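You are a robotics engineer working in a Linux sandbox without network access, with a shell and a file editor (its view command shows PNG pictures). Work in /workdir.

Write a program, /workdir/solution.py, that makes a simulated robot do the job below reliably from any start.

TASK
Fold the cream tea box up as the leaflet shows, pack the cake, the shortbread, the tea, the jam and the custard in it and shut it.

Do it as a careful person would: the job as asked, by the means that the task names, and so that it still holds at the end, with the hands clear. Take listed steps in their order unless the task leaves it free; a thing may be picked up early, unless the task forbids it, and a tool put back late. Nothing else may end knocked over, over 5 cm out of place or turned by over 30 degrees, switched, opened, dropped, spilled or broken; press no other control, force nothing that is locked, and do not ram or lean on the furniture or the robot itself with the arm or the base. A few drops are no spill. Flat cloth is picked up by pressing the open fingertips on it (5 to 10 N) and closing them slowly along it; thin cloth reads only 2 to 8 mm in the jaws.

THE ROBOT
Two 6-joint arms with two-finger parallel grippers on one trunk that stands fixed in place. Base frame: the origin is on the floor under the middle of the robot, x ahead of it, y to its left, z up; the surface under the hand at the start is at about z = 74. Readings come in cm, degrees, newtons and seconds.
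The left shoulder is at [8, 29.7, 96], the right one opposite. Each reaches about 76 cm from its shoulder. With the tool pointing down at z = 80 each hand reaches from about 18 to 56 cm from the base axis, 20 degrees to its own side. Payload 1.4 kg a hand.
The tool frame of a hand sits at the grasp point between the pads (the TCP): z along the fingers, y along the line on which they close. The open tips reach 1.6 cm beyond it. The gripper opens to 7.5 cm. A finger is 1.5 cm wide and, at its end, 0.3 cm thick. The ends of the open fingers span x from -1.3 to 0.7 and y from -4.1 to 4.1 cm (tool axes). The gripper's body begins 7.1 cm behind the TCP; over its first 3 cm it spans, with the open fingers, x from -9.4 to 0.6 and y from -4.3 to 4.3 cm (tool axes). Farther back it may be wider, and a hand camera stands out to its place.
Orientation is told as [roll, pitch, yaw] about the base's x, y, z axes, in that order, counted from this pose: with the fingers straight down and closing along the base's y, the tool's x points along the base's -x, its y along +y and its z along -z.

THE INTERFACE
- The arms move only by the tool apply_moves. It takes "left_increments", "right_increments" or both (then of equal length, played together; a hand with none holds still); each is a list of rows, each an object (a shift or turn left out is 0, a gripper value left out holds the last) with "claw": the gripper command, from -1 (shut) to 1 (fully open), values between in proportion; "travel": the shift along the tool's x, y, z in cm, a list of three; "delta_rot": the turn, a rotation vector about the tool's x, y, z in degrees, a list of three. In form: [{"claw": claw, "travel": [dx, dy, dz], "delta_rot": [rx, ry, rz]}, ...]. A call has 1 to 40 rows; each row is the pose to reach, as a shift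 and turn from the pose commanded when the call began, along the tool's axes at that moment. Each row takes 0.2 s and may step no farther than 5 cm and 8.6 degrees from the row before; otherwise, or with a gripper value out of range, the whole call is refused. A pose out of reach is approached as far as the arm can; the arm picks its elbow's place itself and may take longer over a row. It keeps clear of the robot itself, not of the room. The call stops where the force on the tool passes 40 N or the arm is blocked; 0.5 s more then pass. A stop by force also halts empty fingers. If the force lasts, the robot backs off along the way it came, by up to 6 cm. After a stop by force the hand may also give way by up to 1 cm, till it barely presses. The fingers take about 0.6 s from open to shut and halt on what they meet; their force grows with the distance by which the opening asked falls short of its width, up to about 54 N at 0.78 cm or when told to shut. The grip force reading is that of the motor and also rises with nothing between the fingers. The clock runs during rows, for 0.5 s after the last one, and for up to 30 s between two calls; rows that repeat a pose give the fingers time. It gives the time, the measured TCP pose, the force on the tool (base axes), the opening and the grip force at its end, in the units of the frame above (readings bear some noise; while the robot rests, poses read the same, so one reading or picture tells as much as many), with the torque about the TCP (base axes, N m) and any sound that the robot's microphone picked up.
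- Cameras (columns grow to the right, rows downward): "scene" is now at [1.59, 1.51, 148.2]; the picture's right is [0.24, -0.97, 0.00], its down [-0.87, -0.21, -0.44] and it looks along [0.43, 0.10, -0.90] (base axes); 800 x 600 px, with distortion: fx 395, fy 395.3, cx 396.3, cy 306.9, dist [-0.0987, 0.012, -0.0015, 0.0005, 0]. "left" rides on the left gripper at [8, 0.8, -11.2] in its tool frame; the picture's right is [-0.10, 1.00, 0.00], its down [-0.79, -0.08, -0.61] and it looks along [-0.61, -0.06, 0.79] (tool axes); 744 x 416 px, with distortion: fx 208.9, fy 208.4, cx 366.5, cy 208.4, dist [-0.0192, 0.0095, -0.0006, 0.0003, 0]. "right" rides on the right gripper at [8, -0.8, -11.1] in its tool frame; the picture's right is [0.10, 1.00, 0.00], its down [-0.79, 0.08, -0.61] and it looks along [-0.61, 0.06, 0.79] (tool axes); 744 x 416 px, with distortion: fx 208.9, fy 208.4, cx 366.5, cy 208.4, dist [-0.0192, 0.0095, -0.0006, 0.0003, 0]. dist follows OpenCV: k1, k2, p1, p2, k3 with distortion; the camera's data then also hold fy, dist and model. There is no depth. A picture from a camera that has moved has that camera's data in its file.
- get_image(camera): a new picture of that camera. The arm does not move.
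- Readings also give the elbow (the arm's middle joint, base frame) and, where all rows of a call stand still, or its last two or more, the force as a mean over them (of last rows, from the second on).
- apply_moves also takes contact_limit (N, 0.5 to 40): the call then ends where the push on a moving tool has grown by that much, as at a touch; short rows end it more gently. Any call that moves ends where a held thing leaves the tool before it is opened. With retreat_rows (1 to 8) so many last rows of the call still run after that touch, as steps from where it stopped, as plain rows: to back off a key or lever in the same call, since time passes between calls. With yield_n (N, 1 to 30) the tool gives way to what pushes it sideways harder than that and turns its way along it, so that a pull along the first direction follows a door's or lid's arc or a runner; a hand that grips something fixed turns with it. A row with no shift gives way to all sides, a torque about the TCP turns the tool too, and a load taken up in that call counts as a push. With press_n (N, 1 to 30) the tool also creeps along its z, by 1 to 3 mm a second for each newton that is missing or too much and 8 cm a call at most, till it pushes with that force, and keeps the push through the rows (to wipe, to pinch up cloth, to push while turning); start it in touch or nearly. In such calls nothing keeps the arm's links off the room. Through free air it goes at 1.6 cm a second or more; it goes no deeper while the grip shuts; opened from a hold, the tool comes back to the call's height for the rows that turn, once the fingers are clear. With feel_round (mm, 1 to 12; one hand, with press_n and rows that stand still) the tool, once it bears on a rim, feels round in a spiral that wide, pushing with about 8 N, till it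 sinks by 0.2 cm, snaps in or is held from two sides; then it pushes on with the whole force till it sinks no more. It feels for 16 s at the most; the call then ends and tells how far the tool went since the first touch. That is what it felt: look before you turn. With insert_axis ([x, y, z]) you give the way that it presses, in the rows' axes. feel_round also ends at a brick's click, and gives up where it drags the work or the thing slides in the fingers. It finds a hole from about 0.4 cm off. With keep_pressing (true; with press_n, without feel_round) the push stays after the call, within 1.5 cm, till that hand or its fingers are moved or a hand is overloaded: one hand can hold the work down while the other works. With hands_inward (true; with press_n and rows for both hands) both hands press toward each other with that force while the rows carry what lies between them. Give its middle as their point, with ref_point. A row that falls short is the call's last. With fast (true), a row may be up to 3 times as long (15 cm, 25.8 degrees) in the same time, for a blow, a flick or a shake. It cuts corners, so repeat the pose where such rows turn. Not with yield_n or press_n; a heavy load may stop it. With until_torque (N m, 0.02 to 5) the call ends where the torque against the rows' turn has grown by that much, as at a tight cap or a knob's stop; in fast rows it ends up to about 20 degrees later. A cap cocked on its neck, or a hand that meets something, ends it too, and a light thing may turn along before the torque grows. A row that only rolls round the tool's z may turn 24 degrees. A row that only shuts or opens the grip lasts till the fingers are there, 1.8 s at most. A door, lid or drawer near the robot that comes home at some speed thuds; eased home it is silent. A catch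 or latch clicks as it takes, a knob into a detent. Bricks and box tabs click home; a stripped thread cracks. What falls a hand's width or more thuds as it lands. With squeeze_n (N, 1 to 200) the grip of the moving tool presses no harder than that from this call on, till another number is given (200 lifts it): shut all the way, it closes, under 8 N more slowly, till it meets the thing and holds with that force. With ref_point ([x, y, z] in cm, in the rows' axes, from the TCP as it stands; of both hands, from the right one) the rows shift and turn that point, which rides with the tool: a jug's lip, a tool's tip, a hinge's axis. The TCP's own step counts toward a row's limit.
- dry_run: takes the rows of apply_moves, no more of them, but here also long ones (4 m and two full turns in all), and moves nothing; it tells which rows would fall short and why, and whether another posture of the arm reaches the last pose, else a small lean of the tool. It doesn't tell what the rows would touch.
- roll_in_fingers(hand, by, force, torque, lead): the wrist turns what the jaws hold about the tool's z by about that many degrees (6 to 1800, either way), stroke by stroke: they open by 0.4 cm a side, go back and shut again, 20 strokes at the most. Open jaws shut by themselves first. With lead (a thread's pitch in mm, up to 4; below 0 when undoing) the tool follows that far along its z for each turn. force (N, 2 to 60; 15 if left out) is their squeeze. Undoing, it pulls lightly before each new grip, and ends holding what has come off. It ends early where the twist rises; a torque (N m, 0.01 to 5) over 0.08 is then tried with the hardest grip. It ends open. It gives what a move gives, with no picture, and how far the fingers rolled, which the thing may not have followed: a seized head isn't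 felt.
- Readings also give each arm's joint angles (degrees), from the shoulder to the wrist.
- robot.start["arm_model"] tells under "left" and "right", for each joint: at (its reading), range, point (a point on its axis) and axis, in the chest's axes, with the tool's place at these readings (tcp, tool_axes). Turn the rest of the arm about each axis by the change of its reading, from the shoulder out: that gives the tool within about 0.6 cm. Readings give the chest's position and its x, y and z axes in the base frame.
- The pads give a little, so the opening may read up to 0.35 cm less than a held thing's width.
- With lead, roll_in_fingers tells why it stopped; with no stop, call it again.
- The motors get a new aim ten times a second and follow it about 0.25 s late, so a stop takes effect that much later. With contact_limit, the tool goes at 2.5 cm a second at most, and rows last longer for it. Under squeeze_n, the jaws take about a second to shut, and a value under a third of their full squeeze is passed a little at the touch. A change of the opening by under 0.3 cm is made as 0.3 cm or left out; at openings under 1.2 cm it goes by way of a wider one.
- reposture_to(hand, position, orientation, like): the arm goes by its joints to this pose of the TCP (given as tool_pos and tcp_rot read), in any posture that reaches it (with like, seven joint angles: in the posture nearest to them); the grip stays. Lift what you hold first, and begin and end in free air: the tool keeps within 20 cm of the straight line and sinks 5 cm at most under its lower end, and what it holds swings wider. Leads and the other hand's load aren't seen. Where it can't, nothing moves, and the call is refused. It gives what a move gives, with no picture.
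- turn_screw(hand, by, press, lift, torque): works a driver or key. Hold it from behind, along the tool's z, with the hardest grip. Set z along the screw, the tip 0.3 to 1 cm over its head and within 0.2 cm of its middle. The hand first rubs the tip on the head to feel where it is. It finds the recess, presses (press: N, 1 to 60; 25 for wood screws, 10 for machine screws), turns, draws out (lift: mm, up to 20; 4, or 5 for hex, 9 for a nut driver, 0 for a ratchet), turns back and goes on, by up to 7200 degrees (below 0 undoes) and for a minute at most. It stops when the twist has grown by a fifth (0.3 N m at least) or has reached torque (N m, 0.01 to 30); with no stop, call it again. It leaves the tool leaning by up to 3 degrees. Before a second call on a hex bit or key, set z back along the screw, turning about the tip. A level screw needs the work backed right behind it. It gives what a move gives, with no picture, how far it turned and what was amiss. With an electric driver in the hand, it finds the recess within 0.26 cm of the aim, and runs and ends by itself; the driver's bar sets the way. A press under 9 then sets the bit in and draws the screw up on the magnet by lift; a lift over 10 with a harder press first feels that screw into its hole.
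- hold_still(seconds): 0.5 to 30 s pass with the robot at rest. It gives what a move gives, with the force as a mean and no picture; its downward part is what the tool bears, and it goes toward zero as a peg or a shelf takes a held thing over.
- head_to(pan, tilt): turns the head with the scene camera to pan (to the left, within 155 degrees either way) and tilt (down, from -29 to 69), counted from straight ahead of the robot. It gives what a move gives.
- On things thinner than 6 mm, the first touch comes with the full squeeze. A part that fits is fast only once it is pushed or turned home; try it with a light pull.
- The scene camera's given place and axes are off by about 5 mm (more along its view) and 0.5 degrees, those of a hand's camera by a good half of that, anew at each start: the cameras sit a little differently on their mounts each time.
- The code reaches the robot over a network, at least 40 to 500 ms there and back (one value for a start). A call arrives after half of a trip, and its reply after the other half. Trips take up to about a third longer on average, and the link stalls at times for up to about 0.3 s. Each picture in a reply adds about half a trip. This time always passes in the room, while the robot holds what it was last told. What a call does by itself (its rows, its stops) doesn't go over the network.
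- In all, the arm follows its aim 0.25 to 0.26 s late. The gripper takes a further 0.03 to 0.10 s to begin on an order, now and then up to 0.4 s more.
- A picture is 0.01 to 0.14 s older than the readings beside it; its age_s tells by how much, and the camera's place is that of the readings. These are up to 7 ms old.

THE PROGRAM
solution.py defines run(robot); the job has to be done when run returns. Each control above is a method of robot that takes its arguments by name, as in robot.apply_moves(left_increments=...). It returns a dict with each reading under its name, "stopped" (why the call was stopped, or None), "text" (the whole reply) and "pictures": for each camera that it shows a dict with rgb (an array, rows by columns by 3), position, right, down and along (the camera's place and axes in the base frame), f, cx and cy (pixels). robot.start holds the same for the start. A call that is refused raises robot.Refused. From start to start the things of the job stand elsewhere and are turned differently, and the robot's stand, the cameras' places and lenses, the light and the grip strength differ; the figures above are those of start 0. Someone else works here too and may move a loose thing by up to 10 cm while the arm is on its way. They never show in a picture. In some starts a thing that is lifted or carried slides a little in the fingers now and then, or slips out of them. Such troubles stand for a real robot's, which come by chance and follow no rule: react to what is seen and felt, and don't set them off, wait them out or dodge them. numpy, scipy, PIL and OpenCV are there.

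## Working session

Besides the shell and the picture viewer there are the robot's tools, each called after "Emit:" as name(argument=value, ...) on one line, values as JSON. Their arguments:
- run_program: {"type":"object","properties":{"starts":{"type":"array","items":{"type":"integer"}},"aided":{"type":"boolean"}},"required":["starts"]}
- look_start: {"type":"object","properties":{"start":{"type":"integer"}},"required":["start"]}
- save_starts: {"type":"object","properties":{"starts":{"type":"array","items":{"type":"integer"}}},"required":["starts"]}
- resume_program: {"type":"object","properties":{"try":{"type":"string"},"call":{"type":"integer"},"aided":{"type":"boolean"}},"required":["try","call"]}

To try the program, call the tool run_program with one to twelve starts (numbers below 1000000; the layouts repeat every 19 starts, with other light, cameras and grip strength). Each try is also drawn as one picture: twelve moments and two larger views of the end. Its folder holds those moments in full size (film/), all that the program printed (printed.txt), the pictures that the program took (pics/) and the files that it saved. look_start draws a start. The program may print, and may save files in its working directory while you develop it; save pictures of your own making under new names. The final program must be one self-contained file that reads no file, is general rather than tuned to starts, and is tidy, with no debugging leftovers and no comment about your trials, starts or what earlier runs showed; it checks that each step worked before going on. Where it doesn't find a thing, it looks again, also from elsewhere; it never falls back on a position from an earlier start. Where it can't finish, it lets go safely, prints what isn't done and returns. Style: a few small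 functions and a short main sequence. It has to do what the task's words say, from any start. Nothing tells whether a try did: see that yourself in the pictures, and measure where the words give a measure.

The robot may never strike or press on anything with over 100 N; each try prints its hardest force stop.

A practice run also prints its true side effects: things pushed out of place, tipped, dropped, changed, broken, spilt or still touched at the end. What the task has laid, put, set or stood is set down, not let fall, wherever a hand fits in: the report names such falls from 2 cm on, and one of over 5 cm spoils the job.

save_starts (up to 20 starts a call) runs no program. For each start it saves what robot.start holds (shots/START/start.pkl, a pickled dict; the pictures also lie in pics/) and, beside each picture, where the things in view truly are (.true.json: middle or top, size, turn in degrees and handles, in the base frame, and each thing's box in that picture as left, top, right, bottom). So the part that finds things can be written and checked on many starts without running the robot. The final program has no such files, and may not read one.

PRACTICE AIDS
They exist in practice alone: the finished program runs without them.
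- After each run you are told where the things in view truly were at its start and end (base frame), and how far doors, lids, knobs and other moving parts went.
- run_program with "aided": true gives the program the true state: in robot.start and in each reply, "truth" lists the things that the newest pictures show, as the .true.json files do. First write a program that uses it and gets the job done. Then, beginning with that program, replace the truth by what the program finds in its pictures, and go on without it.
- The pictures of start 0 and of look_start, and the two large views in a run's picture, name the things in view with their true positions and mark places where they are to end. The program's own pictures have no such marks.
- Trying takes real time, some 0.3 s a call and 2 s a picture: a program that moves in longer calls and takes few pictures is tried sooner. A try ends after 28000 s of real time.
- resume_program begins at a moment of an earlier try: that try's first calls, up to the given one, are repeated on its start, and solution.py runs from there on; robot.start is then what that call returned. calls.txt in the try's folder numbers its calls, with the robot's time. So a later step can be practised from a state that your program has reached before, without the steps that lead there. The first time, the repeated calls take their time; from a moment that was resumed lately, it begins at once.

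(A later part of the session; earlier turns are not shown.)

```bash
cd /workdir; cat src/f_pack.py src/g_main.py src/dev.py build.py
```

```text
# ---------------------------------------------------------------- packing and shutting

def pack_treat(rig, treat):
    hand = rig.left
    way = pick(rig, hand, treat)
    swing = frame(DOWN, -rig.belief.box()[1][:, 0]) @ frame(DOWN, way.axes[:, 0]).T
    if put(rig, hand, treat, way._replace(point=rig.spot(*treat.berth, CARD), axes=swing @ way.axes), 7.5):
        del rig.treats[treat]


def pack(rig):
    park(rig, rig.right)
    clear_the_way(rig)
    look(rig, rig.left)
    for treat in TREATS:
        persist(rig, f'pack the {treat.name}', lambda: pack_treat(rig, treat),
                lambda: treat not in rig.treats or seek(rig, treat))
    look(rig, rig.left)


def swing_lid(rig, hand, helper):
    """Scoops the lid up and over till its wings catch behind the ears. The other hand keeps the box from sliding."""
    front, back = Crease(rig, 'front'), Crease(rig, 'back')

    def way(wall, lid, off=0.3):
        roll = np.interp(wall + lid, (40, 100, 160), (-0.9, -0.7, -0.65))
        return back.way(lid_point(wall, lid, np.interp(wall + lid, (40, 100), (12, 7.5)), off), 0, 0, roll)

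    rig.go(helper, front.way((2.5, 3.5), 0, 0, -0.7), 9)
    rig.settle(helper, front.way((0.6, 3.5), 0, 0, -0.7))
    rig.go(hand, back.way((23.5, 1.2), 0, 0, -0.9), 16)
    rig.move(hand, [back.way((18.5, 1.2), 0, 0, -0.9), way(15, 0, 3), way(30, 3, 2.5), way(45, 5, 1.2),
                    way(60, 8), way(75, 11), way(88, 15)])
    rig.trace(hand, [way(89, 30), way(89, 45)])
    rig.trace(hand, [way(89, 56), way(89, 64), way(89, 68, 0.1)], 1)


def tuck_flap(rig, hand, helper):
    """Cups the lid's corner, bends the flap in behind the front wall and presses the lid home."""
    front, back = Crease(rig, 'front'), Crease(rig, 'back')

    def cup(lid, flap, off=0, newtons=0):
        corner = lid_point(89, lid, 15.3, -CARD / 2) * [-1, 1] - [16.3, 0]
        top = corner + polar(-2, 91 - lid) + polar(CARD / 2 + off, 181 - lid)
        face = corner + polar(2.7, 91 - lid - flap) + polar(CARD / 2 + off, 181 - lid - flap)
        return front.span(top, face, (-newtons, 0))

    rig.move(hand, [front.way((5, 4), 0, 0, -0.7), front.way((6, 12), 2, 0, -0.5), cup(64, 55, 2)])
    rig.settle(hand, cup(68, 55, 1.5))
    rig.trace(hand, [cup(69, 55)], 1, 1)
    rig.move(helper, [helper.aimed().shifted(1.5 * Z_AXIS), back.way((2.5, 7), 0, 0, -0.5), back.way((1.5, 4), 0, 0, -0.5)])
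    rig.settle(helper, back.way((1.5, 4), 0, 0, -0.5))
    rig.trace(helper, [back.way((-0.3, 4.2), 0, 0, -0.5, (-2, 0))], 1, 1)
    rig.trace(hand, [cup(*angles, newtons=2) for angles in
                     ((68, 75), (68, 95), (68, 108), (68, 118), (75, 116), (81, 112))], 1, 1)
    rig.trace(hand, [front.span(top, face, (0, -2)) for top, face in
                     (((-3.8, 7.0), (-1.4, 5.5)), ((-3.9, 6.2), (-0.7, 5.5)), ((-3.9, 5.7), (1.0, 5.5)),
                      ((-3.5, 5.3), (1.4, 4.6)))], 1, 1)
    rig.rise(hand, 12)
    rig.move(helper, [back.way((3, 8), 0, 0, -0.5)])


LID = ['back', 'lid']
LID_SHAPES = [(back, lid) for back in range(20, 91, 10) for lid in range(0, 91, 10)]


def shut(rig):
    """The leaflet's steps 6 to 8: back wall up, wings and flap in, lid shut."""
    def act():
        swing_lid(rig, rig.right, rig.left)
        tuck_flap(rig, rig.left, rig.right)

    def check():
        park(rig, rig.right)
        look(rig, rig.left, LID, LID_SHAPES)
        return rig.belief.angle('back') + rig.belief.angle('lid') > 174

    persist(rig, 'shut the lid', act, check, 4)


# ---------------------------------------------------------------- the job

def run(robot):
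    rig = Rig(robot)
    steps = [get_ready, fold_tray, crease_lid, pack, shut]
    try:
        while steps:
            steps[0](rig)
            steps.pop(0)
        park(rig, *rig.hands)
        print('The box is folded, packed and shut.')
    except (GiveUp, Stopped, robot.Refused) as why:
        let_go(rig)
        print(f'Gave up: {why}. Not done:', ', '.join(step.__name__.replace('_', ' ') for step in steps))


# ---- development helpers
import pickle, base64, zlib, time, sys
np.set_printoptions(suppress=True, precision=1, linewidth=250)
TRUTH, CALLS, LAST, DEV = {}, [0], {}, dict(depth=0, index=0, cheat=False, stop=999, first=0, quiet=False, t0=time.time())
def log(*a, show=False):
    text = re.sub(r'\[ ', '[', re.sub(r' +', ' ', ' '.join(map(str, a)))).replace(' ]', ']')
    if not DEV['quiet']: open('moves.log', 'a').write(text + '\n')
    if show: open('steps.log', 'a').write(text + '\n')
_print, DEV_LINE = print, sys._getframe().f_lineno - 12
def print(*a, **k):
    _print(*a, **k)
    if 'live' in DEV: log('>>', *a, show=True)
class Spy:
    def __init__(s, robot, calls=0):
        s.r, s.start = robot, robot.start; CALLS[0] = calls; s.eat(robot.start)
    def eat(s, r):
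        for t in r.get('truth', []) or []: TRUTH[t['name'].replace('cream tea box ', '')] = {**t, 'call': CALLS[0]}
    def __getattr__(s, name):
        f = getattr(s.r, name)
        if not callable(f) or name == 'Refused': return f
        def g(**kw):
            r = f(**kw); CALLS[0] += 1; s.eat(r)
            if name not in ('get_image', 'dry_run'):
                ex = [l for l in r['text'].split('\n') if l and not l.startswith(('left_', 'right_', 'chest', 'head', 'clock', 'left joints allow', 'right joints allow', 'stops so far'))]
                if ex: log('   !!', CALLS[0], where(), *[e.replace('; the commanded pose is now the measured one', '').replace(', approached as far as the arm can', '').replace(' (the readings are from after the stop)', '') for e in ex], show=True)
            return r
        return g
def where():
    f = sys._getframe()
    while f and (f.f_code.co_filename != where.__code__.co_filename or f.f_lineno >= DEV_LINE or f.f_code.co_name in ('play', 'move', 'trace', 'settle', 'reach', 'go', 'rise', 'wait', 'note', 'press', '<lambda>', 'resync')): f = f.f_back
    return f'{f.f_code.co_name}+{f.f_lineno - f.f_code.co_firstlineno}' if f else '?'
TN = {'front': 'front wall', 'top': 'wall top', 'inner': 'inner wall', 'back': 'back wall', 'flap': 'lid flap', 'left wing': 'left lid wing', 'right wing': 'right lid wing'}
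def tget(name): return TRUTH.get(TN.get(name, name)) or TRUTH.get(name)
def tang(name): return None if tget(name) is None else tget(name)['now']
def tpose():
    b = TRUTH['cream tea box']; return np.array([*b['centre'][:2], np.radians(b['yaw'] % 360 - 180)])
ab = lambda k: ''.join(w[0] for w in k.split()).upper() if ' ' in k else k
def changes():
    if 'cream tea box' not in TRUTH: return []
    box = TRUTH['cream tea box']; out = []
    if np.abs((tpose() - LAST.get('pose', 0)) * [1, 1, 10]).max() > .15: out += [str(tpose() * [1, 1, 57.3])]; LAST['pose'] = tpose()
    if box['tilt'] or box['centre'][2] > 74.35: out += [f"TILT {box['tilt']} z {box['centre'][2]}"]
    for n in BLANK.NAMES[1:]:
        if tang(n) is not None and abs(tang(n) - LAST.get(n, 0)) > (.4 if n in FRONT and tang('inner') > 80 else 1.5): out += [f'{ab(n)}:{tang(n):.0f}']; LAST[n] = tang(n)
    for t in TREATS:
        if t.name in TRUTH:
            c = np.array(TRUTH[t.name]['centre'])
            if np.abs(c - LAST.get(t.name, 0)).max() > .3: out += [t.name[:3], c, f"tilt{TRUTH[t.name]['tilt']}" if TRUTH[t.name]['tilt'] else '']; LAST[t.name] = c
    return out
def compare(rig, names=()):
    b = rig.belief
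    if 'cream tea box' not in TRUTH: return [b.x[:3] * [1, 1, 57.3]] + [f'{ab(n)}:{b.angle(n):.0f}' for n in names]
    stale = lambda n: '?' if tget(n)['call'] < CALLS[0] - 1 else ''
    return [tpose() * [1, 1, 57.3], 'err', (b.x[:3] - tpose()) * [1, 1, 57.3]] + [f'{ab(n)}:{tang(n):.0f}{stale(n)}/{b.angle(n):.0f}' for n in BLANK.NAMES[1:] if tang(n) is not None and (n in names or abs(tang(n) - b.angle(n)) > 7)]
def tips(rig, hand, tag=''):
    o, B = rig.belief.box(); w = float(hand.reading('opening')); a = hand.aimed()
    log(CALLS[0], tag, hand.side[0], 'aim', (a.point - o) @ B, 'tips', *[(hand.where([0, k * w / 2, 1.6]) - o) @ B for k in ((1, -1) if w > .5 else (0,))], 'F', (hand.reading('wrist_force') @ B).round(), 'w', w, hand.reading('gripper_force'), '|', *changes())
def frozen(rig):
    rig.belief.readings = {k: v for k, v in rig.belief.readings.items() if k not in ('pictures', 'text', 'truth')}
    robot, rig.robot = rig.robot, None
    def plain(o):
        if isinstance(o, (Rig, Hand, Belief, Chain)): return ('obj', type(o).__name__, id(o), {k: plain(v) for k, v in o.__dict__.items()})
        if isinstance(o, Treat): return ('treat', o.name)
        if isinstance(o, dict): return {plain(k): plain(v) for k, v in o.items()}
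        if isinstance(o, tuple) and hasattr(o, '_fields'): return ('nt', type(o).__name__, [plain(v) for v in o])
        if isinstance(o, tuple): return tuple(map(plain, o))
        return o
    d = pickle.dumps((plain(rig), CALLS[0], TRUTH)); rig.robot = robot; return d
def thaw(data):
    seen = {}
    def rich(o):
        tag = o[0] if isinstance(o, tuple) and o and isinstance(o[0], str) else ''
        if tag == 'obj':
            if o[2] not in seen:
                seen[o[2]] = x = object.__new__(globals()[o[1]]); x.__dict__.update({k: rich(v) for k, v in o[3].items()})
            return seen[o[2]]
        if tag == 'treat': return next(t for t in TREATS if t.name == o[1])
        if tag == 'nt': return globals()[o[1]](*[rich(v) for v in o[2]])
        if isinstance(o, dict): return {rich(k): rich(v) for k, v in o.items()}
        if isinstance(o, tuple): return tuple(map(rich, o))
        return o
    p, calls, truth = pickle.loads(data); return rich(p), calls, truth
def begin(robot):
    DEV.update(live=1, depth=0, index=0, first=0)
    if 'SAVED' not in globals() or robot.start['clock'] < .1: return _Rig(Spy(robot))
    DEV['first'], data = SAVED[min(SAVED, key=lambda c: abs(c - robot.start['clock']))]
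    rig, calls, truth = thaw(zlib.decompress(base64.b64decode(data))); TRUTH.update(truth); rig.robot = Spy(robot, calls)
    return rig
_Rig, _picture, _move, _look, _run = Rig, Rig.picture, Rig.move, look, run
def picture(rig, name):
    pic = rig.robot.get_image(camera=name)['pictures'][name]
    open(f'shot_{CALLS[0]:04d}_{name}.pkl', 'wb').write(pickle.dumps((name, {**pic, 'rgb': cv2.imencode('.png', pic['rgb'])[1]}, frozen(rig))))
    return rig.belief.view(name, pic)
def move(rig, hand, *a, **k):
    try: _move(rig, hand, *a, **k)
    finally: tips(rig, hand, where())
Rig.picture, Rig.move = picture, move
def load_shot(f):
    name, pic, fr = pickle.load(open(f, 'rb')); pic['rgb'] = cv2.imdecode(pic['rgb'], 1); rig, calls, truth = thaw(fr)
    TRUTH.clear(); TRUTH.update(truth); CALLS[0] = calls; return rig, name, pic
def look(rig, hand, names=(), guesses=()):
    before = frozen(rig); first = CALLS[0]; _look(rig, hand, names, guesses); b = rig.belief
    pickle.dump((first, CALLS[0], hand.side, names, list(guesses), before), open(f'look_{CALLS[0]:04d}.pkl', 'wb'))
    log('  look', CALLS[0], f'{b.share:.2f}', *compare(rig, names), show=True)
    if DEV['cheat']:
        for n in BLANK.NAMES[1:]:
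            if tang(n) is not None and tget(n)['call'] >= CALLS[0] - 1 and abs(tang(n) - b.angle(n)) > 5: b.expect(n, tang(n), 2)
class Enough(Exception): pass
def stage(f):
    def g(rig, *a, **k):
        if DEV['depth'] == 0:
            DEV['index'] += 1; i = DEV['index']
            if i < DEV['first']: return None
            open(f'mark_{i:02d}.pkl', 'wb').write(frozen(rig))
            if i >= DEV['stop']: raise Enough
        if DEV['depth'] == 0 and f.__name__ not in ('park', 'calibrate', 'feel', 'look') or f.__name__ == 'persist':
            log(f"#{DEV['index']}", a[0] if a and isinstance(a[0], str) else f.__name__, f"c{CALLS[0]} t{rig.belief.readings['clock']:.0f}", show=True)
        DEV['depth'] += 1
        try: return f(rig, *a, **k)
        finally: DEV['depth'] -= 1
    return g
for _n in ('find_box', 'calibrate', 'park', 'clear_the_way', 'slide_box', 'feel', 'look', 'persist'): globals()[_n] = stage(globals()[_n])
def run(robot):
    global Rig
    rig = begin(robot)
    class Given(_Rig):
        def __new__(cls, robot):
            global Rig
            Rig = _Rig; return rig
    Rig = Given
    try: _run(robot)
    except Enough: pass
    log('end', CALLS[0], f"t{rig.belief.readings['clock']:.0f} real {time.time() - DEV['t0']:.0f} cpu {time.process_time():.0f}", *compare(rig), show=True)
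"""build.py [key=value ...] [RUN:START:MARK ...] [EXP]: writes solution.py (and m.py); 'final' writes the clean one"""
import sys,glob,base64,zlib,pickle,os
core=''.join(open(f).read() for f in sorted(glob.glob('src/[a-z]_*.py')))
dev=open('src/dev.py').read()
open('m.py','w').write(core+dev+open('src/dbg.py').read())
if sys.argv[1:]==['final']: open('solution.py','w').write(core)
elif len(sys.argv)>1:
    out=core+dev;saved={}
    for a in sys.argv[1:]:
        if '=' in a: k,v=a.split('=');out+=f"DEV[{k!r}] = {v}\n"
        elif ':' in a:
            r,s,i=map(int,a.split(':'));d=f'runs/{r:03d}_start{s}';data=open(f'{d}/mark_{i:02d}.pkl','rb').read();p,call,_=pickle.loads(data)
            saved[p[3]['belief'][3]['readings']['clock']]=i,base64.b64encode(zlib.compress(data));print('resume',d[5:],'call',call)
        else: out+=open(f'ex/{a}.py').read()
    open('solution.py','w').write(out+(f"SAVED={saved!r}\n" if saved else ''))
```

```bash
cd /workdir; cat runs/067_start9/steps.log | cut -c1-200; grep -n "roll_front\|lock_tabs\|seat_tabs\|scoop_front" runs/067_start9/moves.log | cut -c1-190 | tail -50
```

```text
#1 find_box c0 t0
#5 clear_the_way c23 t43
#5 set the shortbread aside c25 t47
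#5 set the jam aside c43 t75
#6 slide_box c67 t110
#6 slide the box into place c67 t110
 look 83 0.94 [36.4 -11.5 -1.] err [0.7 0.6 0.4]
 look 117 0.97 [36.4 -11.5 -1.] err [0.6 0.8 0.6]
#14 lift the front edge c117 t195
 look 134 0.97 [36.4 -11.4 -1.] err [0.6 0.7 0.5] top:4/3
 look 144 0.97 [36.4 -11.4 -1.] err [0.6 0.7 0.4] top:5/4
 look 157 0.96 [36.4 -11.4 -1.] err [0.6 0.8 0.4] top:7/6
 look 170 0.95 [36.4 -11.4 -1.] err [0.6 0.8 0.4] top:8/9
#15 slide_box c170 t278
#16 fold the left side c170 t278
 look 185 0.93 [36.1 -11.6 -2.] err [0.6 0.7 0.9] LS:21?/21
 look 199 0.94 [35.9 -11.6 -2.] err [0.6 0.7 0.5] LS:85?/88
#17 slide_box c199 t361
#17 slide the box into place c199 t361
 look 210 0.91 [38.2 -11.8 -2.] err [0.6 0.8 0.8]
#18 fold the right side c210 t381
 look 227 0.91 [38.2 -11.8 -2.] err [0.5 0.7 0.8] RS:5/8
 look 239 0.94 [38.1 -11.8 -2.] err [0.6 0.7 0.7] RS:12/14
 look 256 0.83 [38.4 -11.9 -1.] err [0.6 0.7 0.6] RS:87/70 RFE:-10/2 RBE:-10?/3
#19 fold the left back ear c256 t490
 look 270 0.80 [38.4 -11.9 -1.] err [0.6 0.8 0.6] LBE:85/86 RBE:-10?/2
#20 fold the right back ear c270 t518
 look 287 0.88 [38.4 -11.9 -1.] err [0.6 0.8 0.7] RBE:86?/87
#21 clear_the_way c287 t548
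#22 fold the left front ear c289 t555
 look 310 0.91 [38.2 -11.5 -1.] err [0.7 0.8 1.] LFE:87/88 RS:83/71
#23 fold the right front ear c310 t591
 look 325 0.89 [38.2 -11.4 -1.] err [0.6 0.7 1.1] RS:83/71 RFE:82?/84 RBE:86/96
#24 lock the front wall c325 t619
 look 337 0.83 [38.2 -11.4 -1.] err [0.6 0.6 1.2] front:51/51 top:25/20 inner:6/13 RS:82/71 RFE:100?/85 RBE:86/94
 !! 354 lock_tabs+7 stopped in row 4 (left hand): the arm was blocked
>> Stopped while trying to lock the front wall: stopped in row 4 (left hand): the arm was blocked; the commanded pose is now the measured one
 look 361 0.52 [37.6 -14.9 0.] err [0.6 4.8 1.5] front:50/82 top:18/75 inner:4/50 RS:81/72
 look 391 0.46 [38.4 -14.9 0.] err [0.7 4.9 1.] front:51/85 top:20/82 inner:6/55 RS:81/71
 !! 410 lock_tabs+7 stopped in row 4 (left hand): the arm was blocked (hand on something outside)
>> Stopped while trying to lock the front wall: stopped in row 4 (left hand): the arm was blocked (hand on something outside); the commanded pose is now the measured one
 look 417 0.91 [38.5 -15. 1.] err [0.7 1. 0.2] front:51/55 top:38/18 inner:6/22 RS:81/71
 !! 433 roll_front+14 stopped in row 1 (left hand): the held thing left the tool
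 !! 440 lock_tabs+7 heard: click, click
 !! 442 lock_tabs+7 stopped in row 3 (left hand): the arm was blocked
>> Stopped while trying to lock the front wall: stopped in row 3 (left hand): the arm was blocked; the commanded pose is now the measured one
 look 449 0.90 [38. -13.9 3.] err [0.7 0.8 0.4] front:90/86 top:81/90 inner:98/90 LFE:90/98
#25 clear_the_way c449 t798
#26 slide_box c451 t805
#26 slide the box into place c451 t805
 look 471 0.82 [38. -3. -1.] err [0.5 0.7 1.2] inner:98?/89
#27 fold the flap c471 t840
 look 486 0.89 [38. -3.1 -1.] err [0.5 0.7 1.1] inner:98/90 flap:21/24
 look 498 0.86 [38. -3.1 -1.] err [0.5 0.7 1.1] flap:51/54
#28 slide_box c498 t883
#29 fold the right wing c498 t883
 look 512 0.89 [37.7 -2.6 -1.] err [0.5 0.6 0.9] RW:22/24
 look 529 0.82 [37.7 -2.6 0.] err [0.5 0.6 0.8] RW:103/97
#30 slide_box c529 t949
#30 slide the box into place c529 t949
 look 546 0.82 [36.2 -1. 0.] err [0.5 0.6 0.3] top:81?/70
#31 fold the left wing c546 t979
 look 561 0.87 [36.2 -1. 0.] err [0.5 0.5 0.3] top:81?/70 LW:7?/11
 look 570 0.85 [36.2 -1. -1.] err [0.4 0.5 1.1] top:81?/69 LW:22?/27
 look 584 0.84 [36.2 -1.1 -1.] err [0.4 0.6 0.7] top:81?/68 LW:104?/106
#32 raise the back wall c584 t1068
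 look 598 0.61 [35.9 -0.7 -2.] err [0.4 0.9 0.7] top:81/68 back:5/18 lid:51?/-1
 look 607 0.77 [35.9 -0.7 -2.] err [0.4 0.6 1.] back:3/13 lid:18?/0 flap:44/54
 look 617 0.71 [35.9 -0.7 -2.] err [0.4 1. 0.7] back:3/13 lid:15?/1
 look 625 0.75 [35.9 -0.7 -2.] err [0.4 0.6 1.] back:3/12 lid:16?/2 flap:46/54
 look 635 0.71 [35.9 -0.7 -2.] err [0.4 0.9 0.9] back:2/11 lid:16?/3
>> Gave up: could not raise the back wall. Not done: crease lid, pack, shut
end 637 t1179 real 1240 cpu 60 [35.9 -0.7 -2.] err [0.4 0.9 0.9] lid:16?/3
269:380 roll_front+14 l aim [-0. 7.1 2.] tips [-0. 8.9 1.9] [-0. 5.4 1.9] F [5. -5. 0.] w 3.43 15.2 | front:48 top:22
270:381 lock_tabs+5 l aim [-0. 7.8 1.7] tips [0.1 9. 1.8] [0.1 5.5 1.9] F [5. -6. -1.] w 3.45 10.1 |
271:382 lock_tabs+5 l aim [-0. 7.8 1.5] tips [0.1 9. 1.6] [0.1 5.6 1.7] F [4. -6. 1.] w 3.43 14.5 | front:46 inner:7
272:383 lock_tabs+5 l aim [-0. 7.8 1.5] tips [0.1 9. 1.5] [0.1 5.6 1.6] F [5. -6. 1.] w 3.4 30.2 | top:24
273:384 lock_tabs+5 l aim [-0. 7.8 1.] tips [0.1 9. 1.5] [0.1 5.6 1.6] F [-1. -1. 3.] w 3.4 29.5 |
274:385 lock_tabs+7 l aim [-0. 7.8 0.5] tips [-0.1 9. 0.8] [-0.1 5.6 0.9] F [-1. 1. 13.] w 3.4 15.1 | front:37 top:34 inner:11
275:386 lock_tabs+7 l aim [-0. 7.8 0.5] tips [-0.1 9. 0.6] [-0.1 5.6 0.7] F [-2. -0. 21.] w 3.4 14.5 | top:35
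276:387 lock_tabs+7 l aim [-0. 7.8 0.5] tips [-0.4 9.1 0.3] [-0.4 5.7 0.4] F [-2. 1. 28.] w 3.4 14.9 | front:34
277:388 lock_tabs+9 l aim [-0. 5.5 8.2] tips [-0. 8.8 8.1] [-0. 1.7 8.3] F [1. 1. -2.] w 7.02 0.1 | front:52 top:20 inner:6
279:393 roll_front+12 l aim [0. 18.2 9.2] tips [-0.1 21.3 8.9] [-0.2 15.3 8.8] F [-4. 3. -0.] w 6.03 0.1 | front:51 LBE:83
280:394 roll_front+12 l aim [0. 18.2 9.2] tips [0.2 20.9 9.6] [0.2 14.8 9.7] F [-2. 1. -1.] w 6.03 0.0 |
281:395 roll_front+12 l aim [0. 18.2 9.2] tips [0.1 21.2 9.2] [0. 15.2 9.2] F [4. -3. -1.] w 6.03 0.0 |
282:396 roll_front+13 l aim [0.1 16. 8.8] tips [-0. 18.8 8.9] [-0. 12.7 8.9] F [-6. 5. -1.] w 6.03 0.1 |
283:397 roll_front+13 l aim [0.1 13.3 9.6] tips [-0. 16.1 9.8] [-0. 10.1 9.8] F [-7. 5. -1.] w 6.03 0.0 |
284:398 roll_front+13 l aim [0.1 10.5 9.7] tips [0. 13.6 9.8] [0. 7.6 9.8] F [-6. 6. 0.] w 6.03 0.1 | front:58 top:24
285:399 roll_front+14 l aim [0. 9.2 9.] tips [-0.4 12.9 8.2] [-0.4 6.9 8.] F [-6. 7. -0.] w 6.0 0.0 | front:64 inner:7
286:400 roll_front+14 l aim [0. 8.2 8.1] tips [-0.1 11.4 7.8] [-0.1 5.4 7.7] F [-6. 8. 1.] w 6.0 0.1 | front:72 top:26 LFE:89 RFE:86
287:401 roll_front+14 l aim [0. 7.5 7.] tips [0. 10.6 7.3] [0. 4.6 7.3] F [-5. 7. 2.] w 6.0 0.1 | front:80 RFE:87
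288:402 roll_front+14 l aim [0. 7.1 5.8] tips [0.1 10.1 6.3] [0.1 4.1 6.3] F [-1. 3. 4.] w 6.0 0.1 | front:88 RFE:89
289:403 roll_front+14 l aim [0. 6.7 4.6] tips [0.1 9.5 5.8] [0.1 3.9 5.9] F [-4. 7. 11.] w 5.57 0.0 | front:90 top:23 inner:6 RFE:92
290:404 roll_front+14 l aim [0. 6.7 3.4] tips [0.1 8.9 5.7] [0.1 3.9 5.8] F [2. 2. 17.] w 4.95 0.0 |
291:405 roll_front+14 l aim [0. 6.8 2.6] tips [0.1 7.9 5.5] [0.1 3.9 5.7] F [0. 4. 21.] w 3.98 0.1 |
292:406 roll_front+14 l aim [0. 7.1 2.] tips [0.2 7.1 5.5] [0.2 4. 5.7] F [1. -0. 23.] w 3.04 0.0 |
293:407 lock_tabs+5 l aim [0. 7.8 1.6] tips [0.4 7.8 1.6] F [1. -1. 3.] w 0.0 9.0 | front:69 top:35 inner:11 RFE:85
294:408 lock_tabs+7 l aim [0. 7.8 0.4] tips [0.2 9.3 -0.3] F [-1. 4. 20.] w 0.0 9.4 | front:44 top:68 inner:14 LFE:87 RFE:82
295:409 lock_tabs+7 l aim [0. 7.8 0.4] tips [0.1 9.3 -0.5] F [1. 2. 27.] w 0.0 9.7 |
296: !! 410 lock_tabs+7 stopped in row 4 (left hand): the arm was blocked (hand on something outside)
297:410 lock_tabs+7 l aim [0.4 9.3 -0.1] tips [0.4 9.3 -0.1] F [-1. 2. 5.] w 0.0 9.5 |
305:423 roll_front+12 l aim [-0. 16. 10.6] tips [0.2 19. 10.6] [0.2 13. 10.6] F [-0. -1. 1.] w 6.0 0.0 |
306:424 roll_front+13 l aim [0. 13.8 9.3] tips [-0.2 17. 9.3] [-0.2 11. 9.2] F [-6. 6. -0.] w 6.0 0.0 |
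307:425 roll_front+13 l aim [0. 11.8 9.5] tips [0.1 14.9 9.6] [0.1 8.9 9.6] F [-7. 7. -1.] w 6.0 0.0 | front:64 top:40 RFE:84
308:426 roll_front+13 l aim [0. 9.8 9.3] tips [0.1 12.7 9.4] [0.1 6.7 9.4] F [-6. 8. 0.] w 6.0 0.0 | front:75 top:45 RFE:86
309:427 roll_front+14 l aim [0. 9.2 8.9] tips [-0.3 12.8 7.6] [-0.3 6.8 7.6] F [7. -6. 2.] w 5.98 0.0 | front:73 top:61 inner:11
310:428 roll_front+14 l aim [0. 8.2 8.] tips [-0.3 11.4 8.1] [-0.3 5.5 8.2] F [-7. 8. -0.] w 5.98 0.0 | front:84 top:50 inner:8 LFE:89 RFE:88
311:429 roll_front+14 l aim [0. 7.5 6.8] tips [-0.3 10.4 7.] [-0.3 4.4 7.3] F [6. -5. 2.] w 5.98 0.0 | front:88 top:57 inner:14 LFE:91 RFE:94
312:430 roll_front+14 l aim [0. 7.1 5.7] tips [-0.1 9.9 6.3] [-0.1 3.9 6.5] F [-6. 9. 3.] w 5.98 0.1 | front:91 top:65 LFE:96 RS:84 RFE:98
313:431 roll_front+14 l aim [0. 6.7 4.4] tips [-0.1 9.1 4.8] [-0.1 3.8 5.1] F [6. -4. 6.] w 5.38 0.1 | top:81 inner:19 RS:88 RFE:96
314:432 roll_front+14 l aim [0. 6.7 3.3] tips [0. 8.7 3.2] [0. 4. 3.5] F [0. -2. 7.] w 4.78 0.5 | top:98 inner:24 LFE:93 RS:90 RFE:93
315: !! 433 roll_front+14 stopped in row 1 (left hand): the held thing left the tool
316:434 roll_front+14 l aim [0. 6.8 2.6] tips [0.2 8.1 2.8] [0.2 4.4 3.] F [-5. 3. 6.] w 3.7 1.2 | inner:32 LFE:91 RFE:91
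317:435 roll_front+14 l aim [0. 7.1 2.] tips [0.3 8.2 1.2] [0.3 5.5 1.3] F [5. -8. 4.] w 2.69 2.2 | inner:59
318:436 lock_tabs+5 l aim [0. 7.8 1.7] tips [0.2 8.3 1.1] [0.2 5.8 1.2] F [-8. 6. 1.] w 2.55 6.8 | inner:61 LFE:90
319:437 lock_tabs+5 l aim [-0. 7.8 1.5] tips [0.3 8.2 1.1] [0.3 5.8 1.2] F [-5. 3. 4.] w 2.44 13.3 | [38.5 -15. 0.] front:89 top:96 inner:64
320:438 lock_tabs+5 l aim [-0. 7.8 1.5] tips [0.3 8.2 1.1] [0.3 6.7 1.2] F [-6. 5. 4.] w 1.45 22.5 | top:72 inner:100
321:439 lock_tabs+5 l aim [-0. 7.8 1.] tips [0.3 8.1 1.2] [0.3 7.2 1.2] F [5. -7. 8.] w 0.87 29.9 | front:90 top:71 inner:109
322: !! 440 lock_tabs+7 heard: click, click
323:440 lock_tabs+7 l aim [-0. 7.8 0.5] tips [0.1 8.1 0.7] [0.1 7.2 0.7] F [3. -4. 20.] w 0.92 17.7 | top:80 inner:100
324:441 lock_tabs+7 l aim [-0. 7.8 0.5] tips [0.1 8.2 0.4] [0.1 7.2 0.4] F [-1. -0. 25.] w 0.92 17.5 |
325: !! 442 lock_tabs+7 stopped in row 3 (left hand): the arm was blocked
326:442 lock_tabs+7 l aim [0.1 7.6 0.2] tips [0.1 8. 0.2] [0.1 7.1 0.2] F [-4. 6. 2.] w 0.92 13.5 | top:81 inner:99
```

```bash
cd /workdir; ls runs | tail -22; for d in runs/061*; do echo $d; ls $d | head; cut -c1-220 $d/printed.txt | tail -45; done
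```

```text
062_start14
062_start16
062_start3
062_start4
062_start5
063_start10
063_start4
063_start5
063_start9
064_start9
065_start10
065_start4
065_start5
065_start9
066_start10
066_start4
066_start5
066_start9
067_start10
067_start4
067_start5
067_start9
runs/061_start9
calls.txt
film
film.png
mark_shut.pkl
pics
printed.txt
solution.py
track.log
behind r aim [-0.  -7.9  4.3] tips [ 0.  -7.7  4.6] F [-2.7 -2.4  0.3] w 0.0 39.3  | 470 [38.5 -1.6  0. ] err [0.6 0.3 0. ] front:90 top:90 inner:89 back:91 lid:66 flap:59 LS:89? LFE:90? LBE:93? LW:101? RS:89 RFE:90? RBE
tuck l aim [-0.   5.8 10.1] tips [-0.   7.8  9.6] [-0.   4.3 10.9] F [ 5.5 -0.9  0.5] w 3.77 1.2  | 472 flap:72
tuck l aim [-0.   5.4  9.9] tips [-0.   7.5  8.8] [-0.   4.6 10.6] F [3.9 0.  0.7] w 3.38 0.6  | 474 lid:68 flap:87
tuck l aim [-0.   5.1  9.8] tips [-0.   6.7  8.8] [-0.   4.4 10.7] F [-0.7  4.1  3.6] w 2.99 1.1  | 476 back:87 flap:99
tuck l aim [-0.   4.8  9.8] tips [0.1 5.6 9.4] [ 0.1  3.9 11.4] F [-0.6  3.7  4.3] w 2.62 1.6  | 478 back:85 flap:111 RBE:91
tuck l aim [-0.   5.3  8.1] tips [0.1 6.1 7.2] [0.1 4.6 9.4] F [-1.1  3.7  3.5] w 2.65 2.3  | 480 lid:76
tuck l aim [-0.   5.6  6.7] tips [0.  6.4 5.5] [0.  4.8 8. ] F [-0.5  2.4  4. ] w 2.99 2.0  | 482 [38.5 -1.8  0. ] err [0.6 0.5 0. ] back:87 lid:81 flap:108
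   !! 483 ['stopped in row 5 (left hand): the held thing left the tool; the commanded pose is now the measured one']
home l aim [0.1 5.8 5.7] tips [0.1 7.  4.9] [0.2 4.6 6.4] F [-0.5  0.6  0.7] w 2.83 0.1  | 484 [38.5 -1.9 -1. ] err [0.6 0.6 1. ] lid:87 flap:94
home l aim [-0.   5.9  6. ] tips [0.2 6.9 5.4] [0.2 3.9 6.2] F [-4.1  4.1  2.1] w 3.15 0.0  | 486 flap:91
home l aim [-0.   6.7  5.7] tips [0.  8.  5.6] [0.  3.1 6. ] F [-5.5  3.9  0.5] w 4.9 1.0  | 488
home l aim [-0.   7.1  4.8] tips [-0.6  9.9  4. ] [-0.5  5.   4.6] F [ 5.2 -4.5 -0.5] w 4.9 0.4  | 490 back:90 lid:93 flap:88
off l aim [-0.   7.1 12. ] tips [ 0.2  9.5 11.4] [ 0.2  4.7 12.2] F [-1.3 -0.5 -1.4] w 4.9 0.2  | 492
off r aim [ -0.  -11.2   8.1] tips [  0.5 -11.1   8.2] F [-1.   0.2 -1.6] w 0.0 38.8  | 494 flap:86
 | 496 [38.5 -1.8 -1. ] err [0.6 0.5 1. ] front:90? top:90 inner:89? back:88? lid:94? flap:86? LS:90? LFE:90? LBE:93? LW:101? RS:90? RFE:90 RBE:90? RW:98?
 | 498 [38.5 -1.8 -1. ] err [0.6 0.5 1. ] front:90? top:90 inner:89? back:88? lid:94? flap:86? LS:90? LFE:90? LBE:93? LW:101? RS:90? RFE:90 RBE:90? RW:98?
=== MARK shut | 500 [38.5 -1.8 -1. ] err [0.6 0.5 1. ] front:90? top:90? inner:89? back:88? lid:94? flap:86? LS:90? LFE:90? LBE:93? LW:101? RS:90? RFE:90 RBE:90? RW:98?
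```

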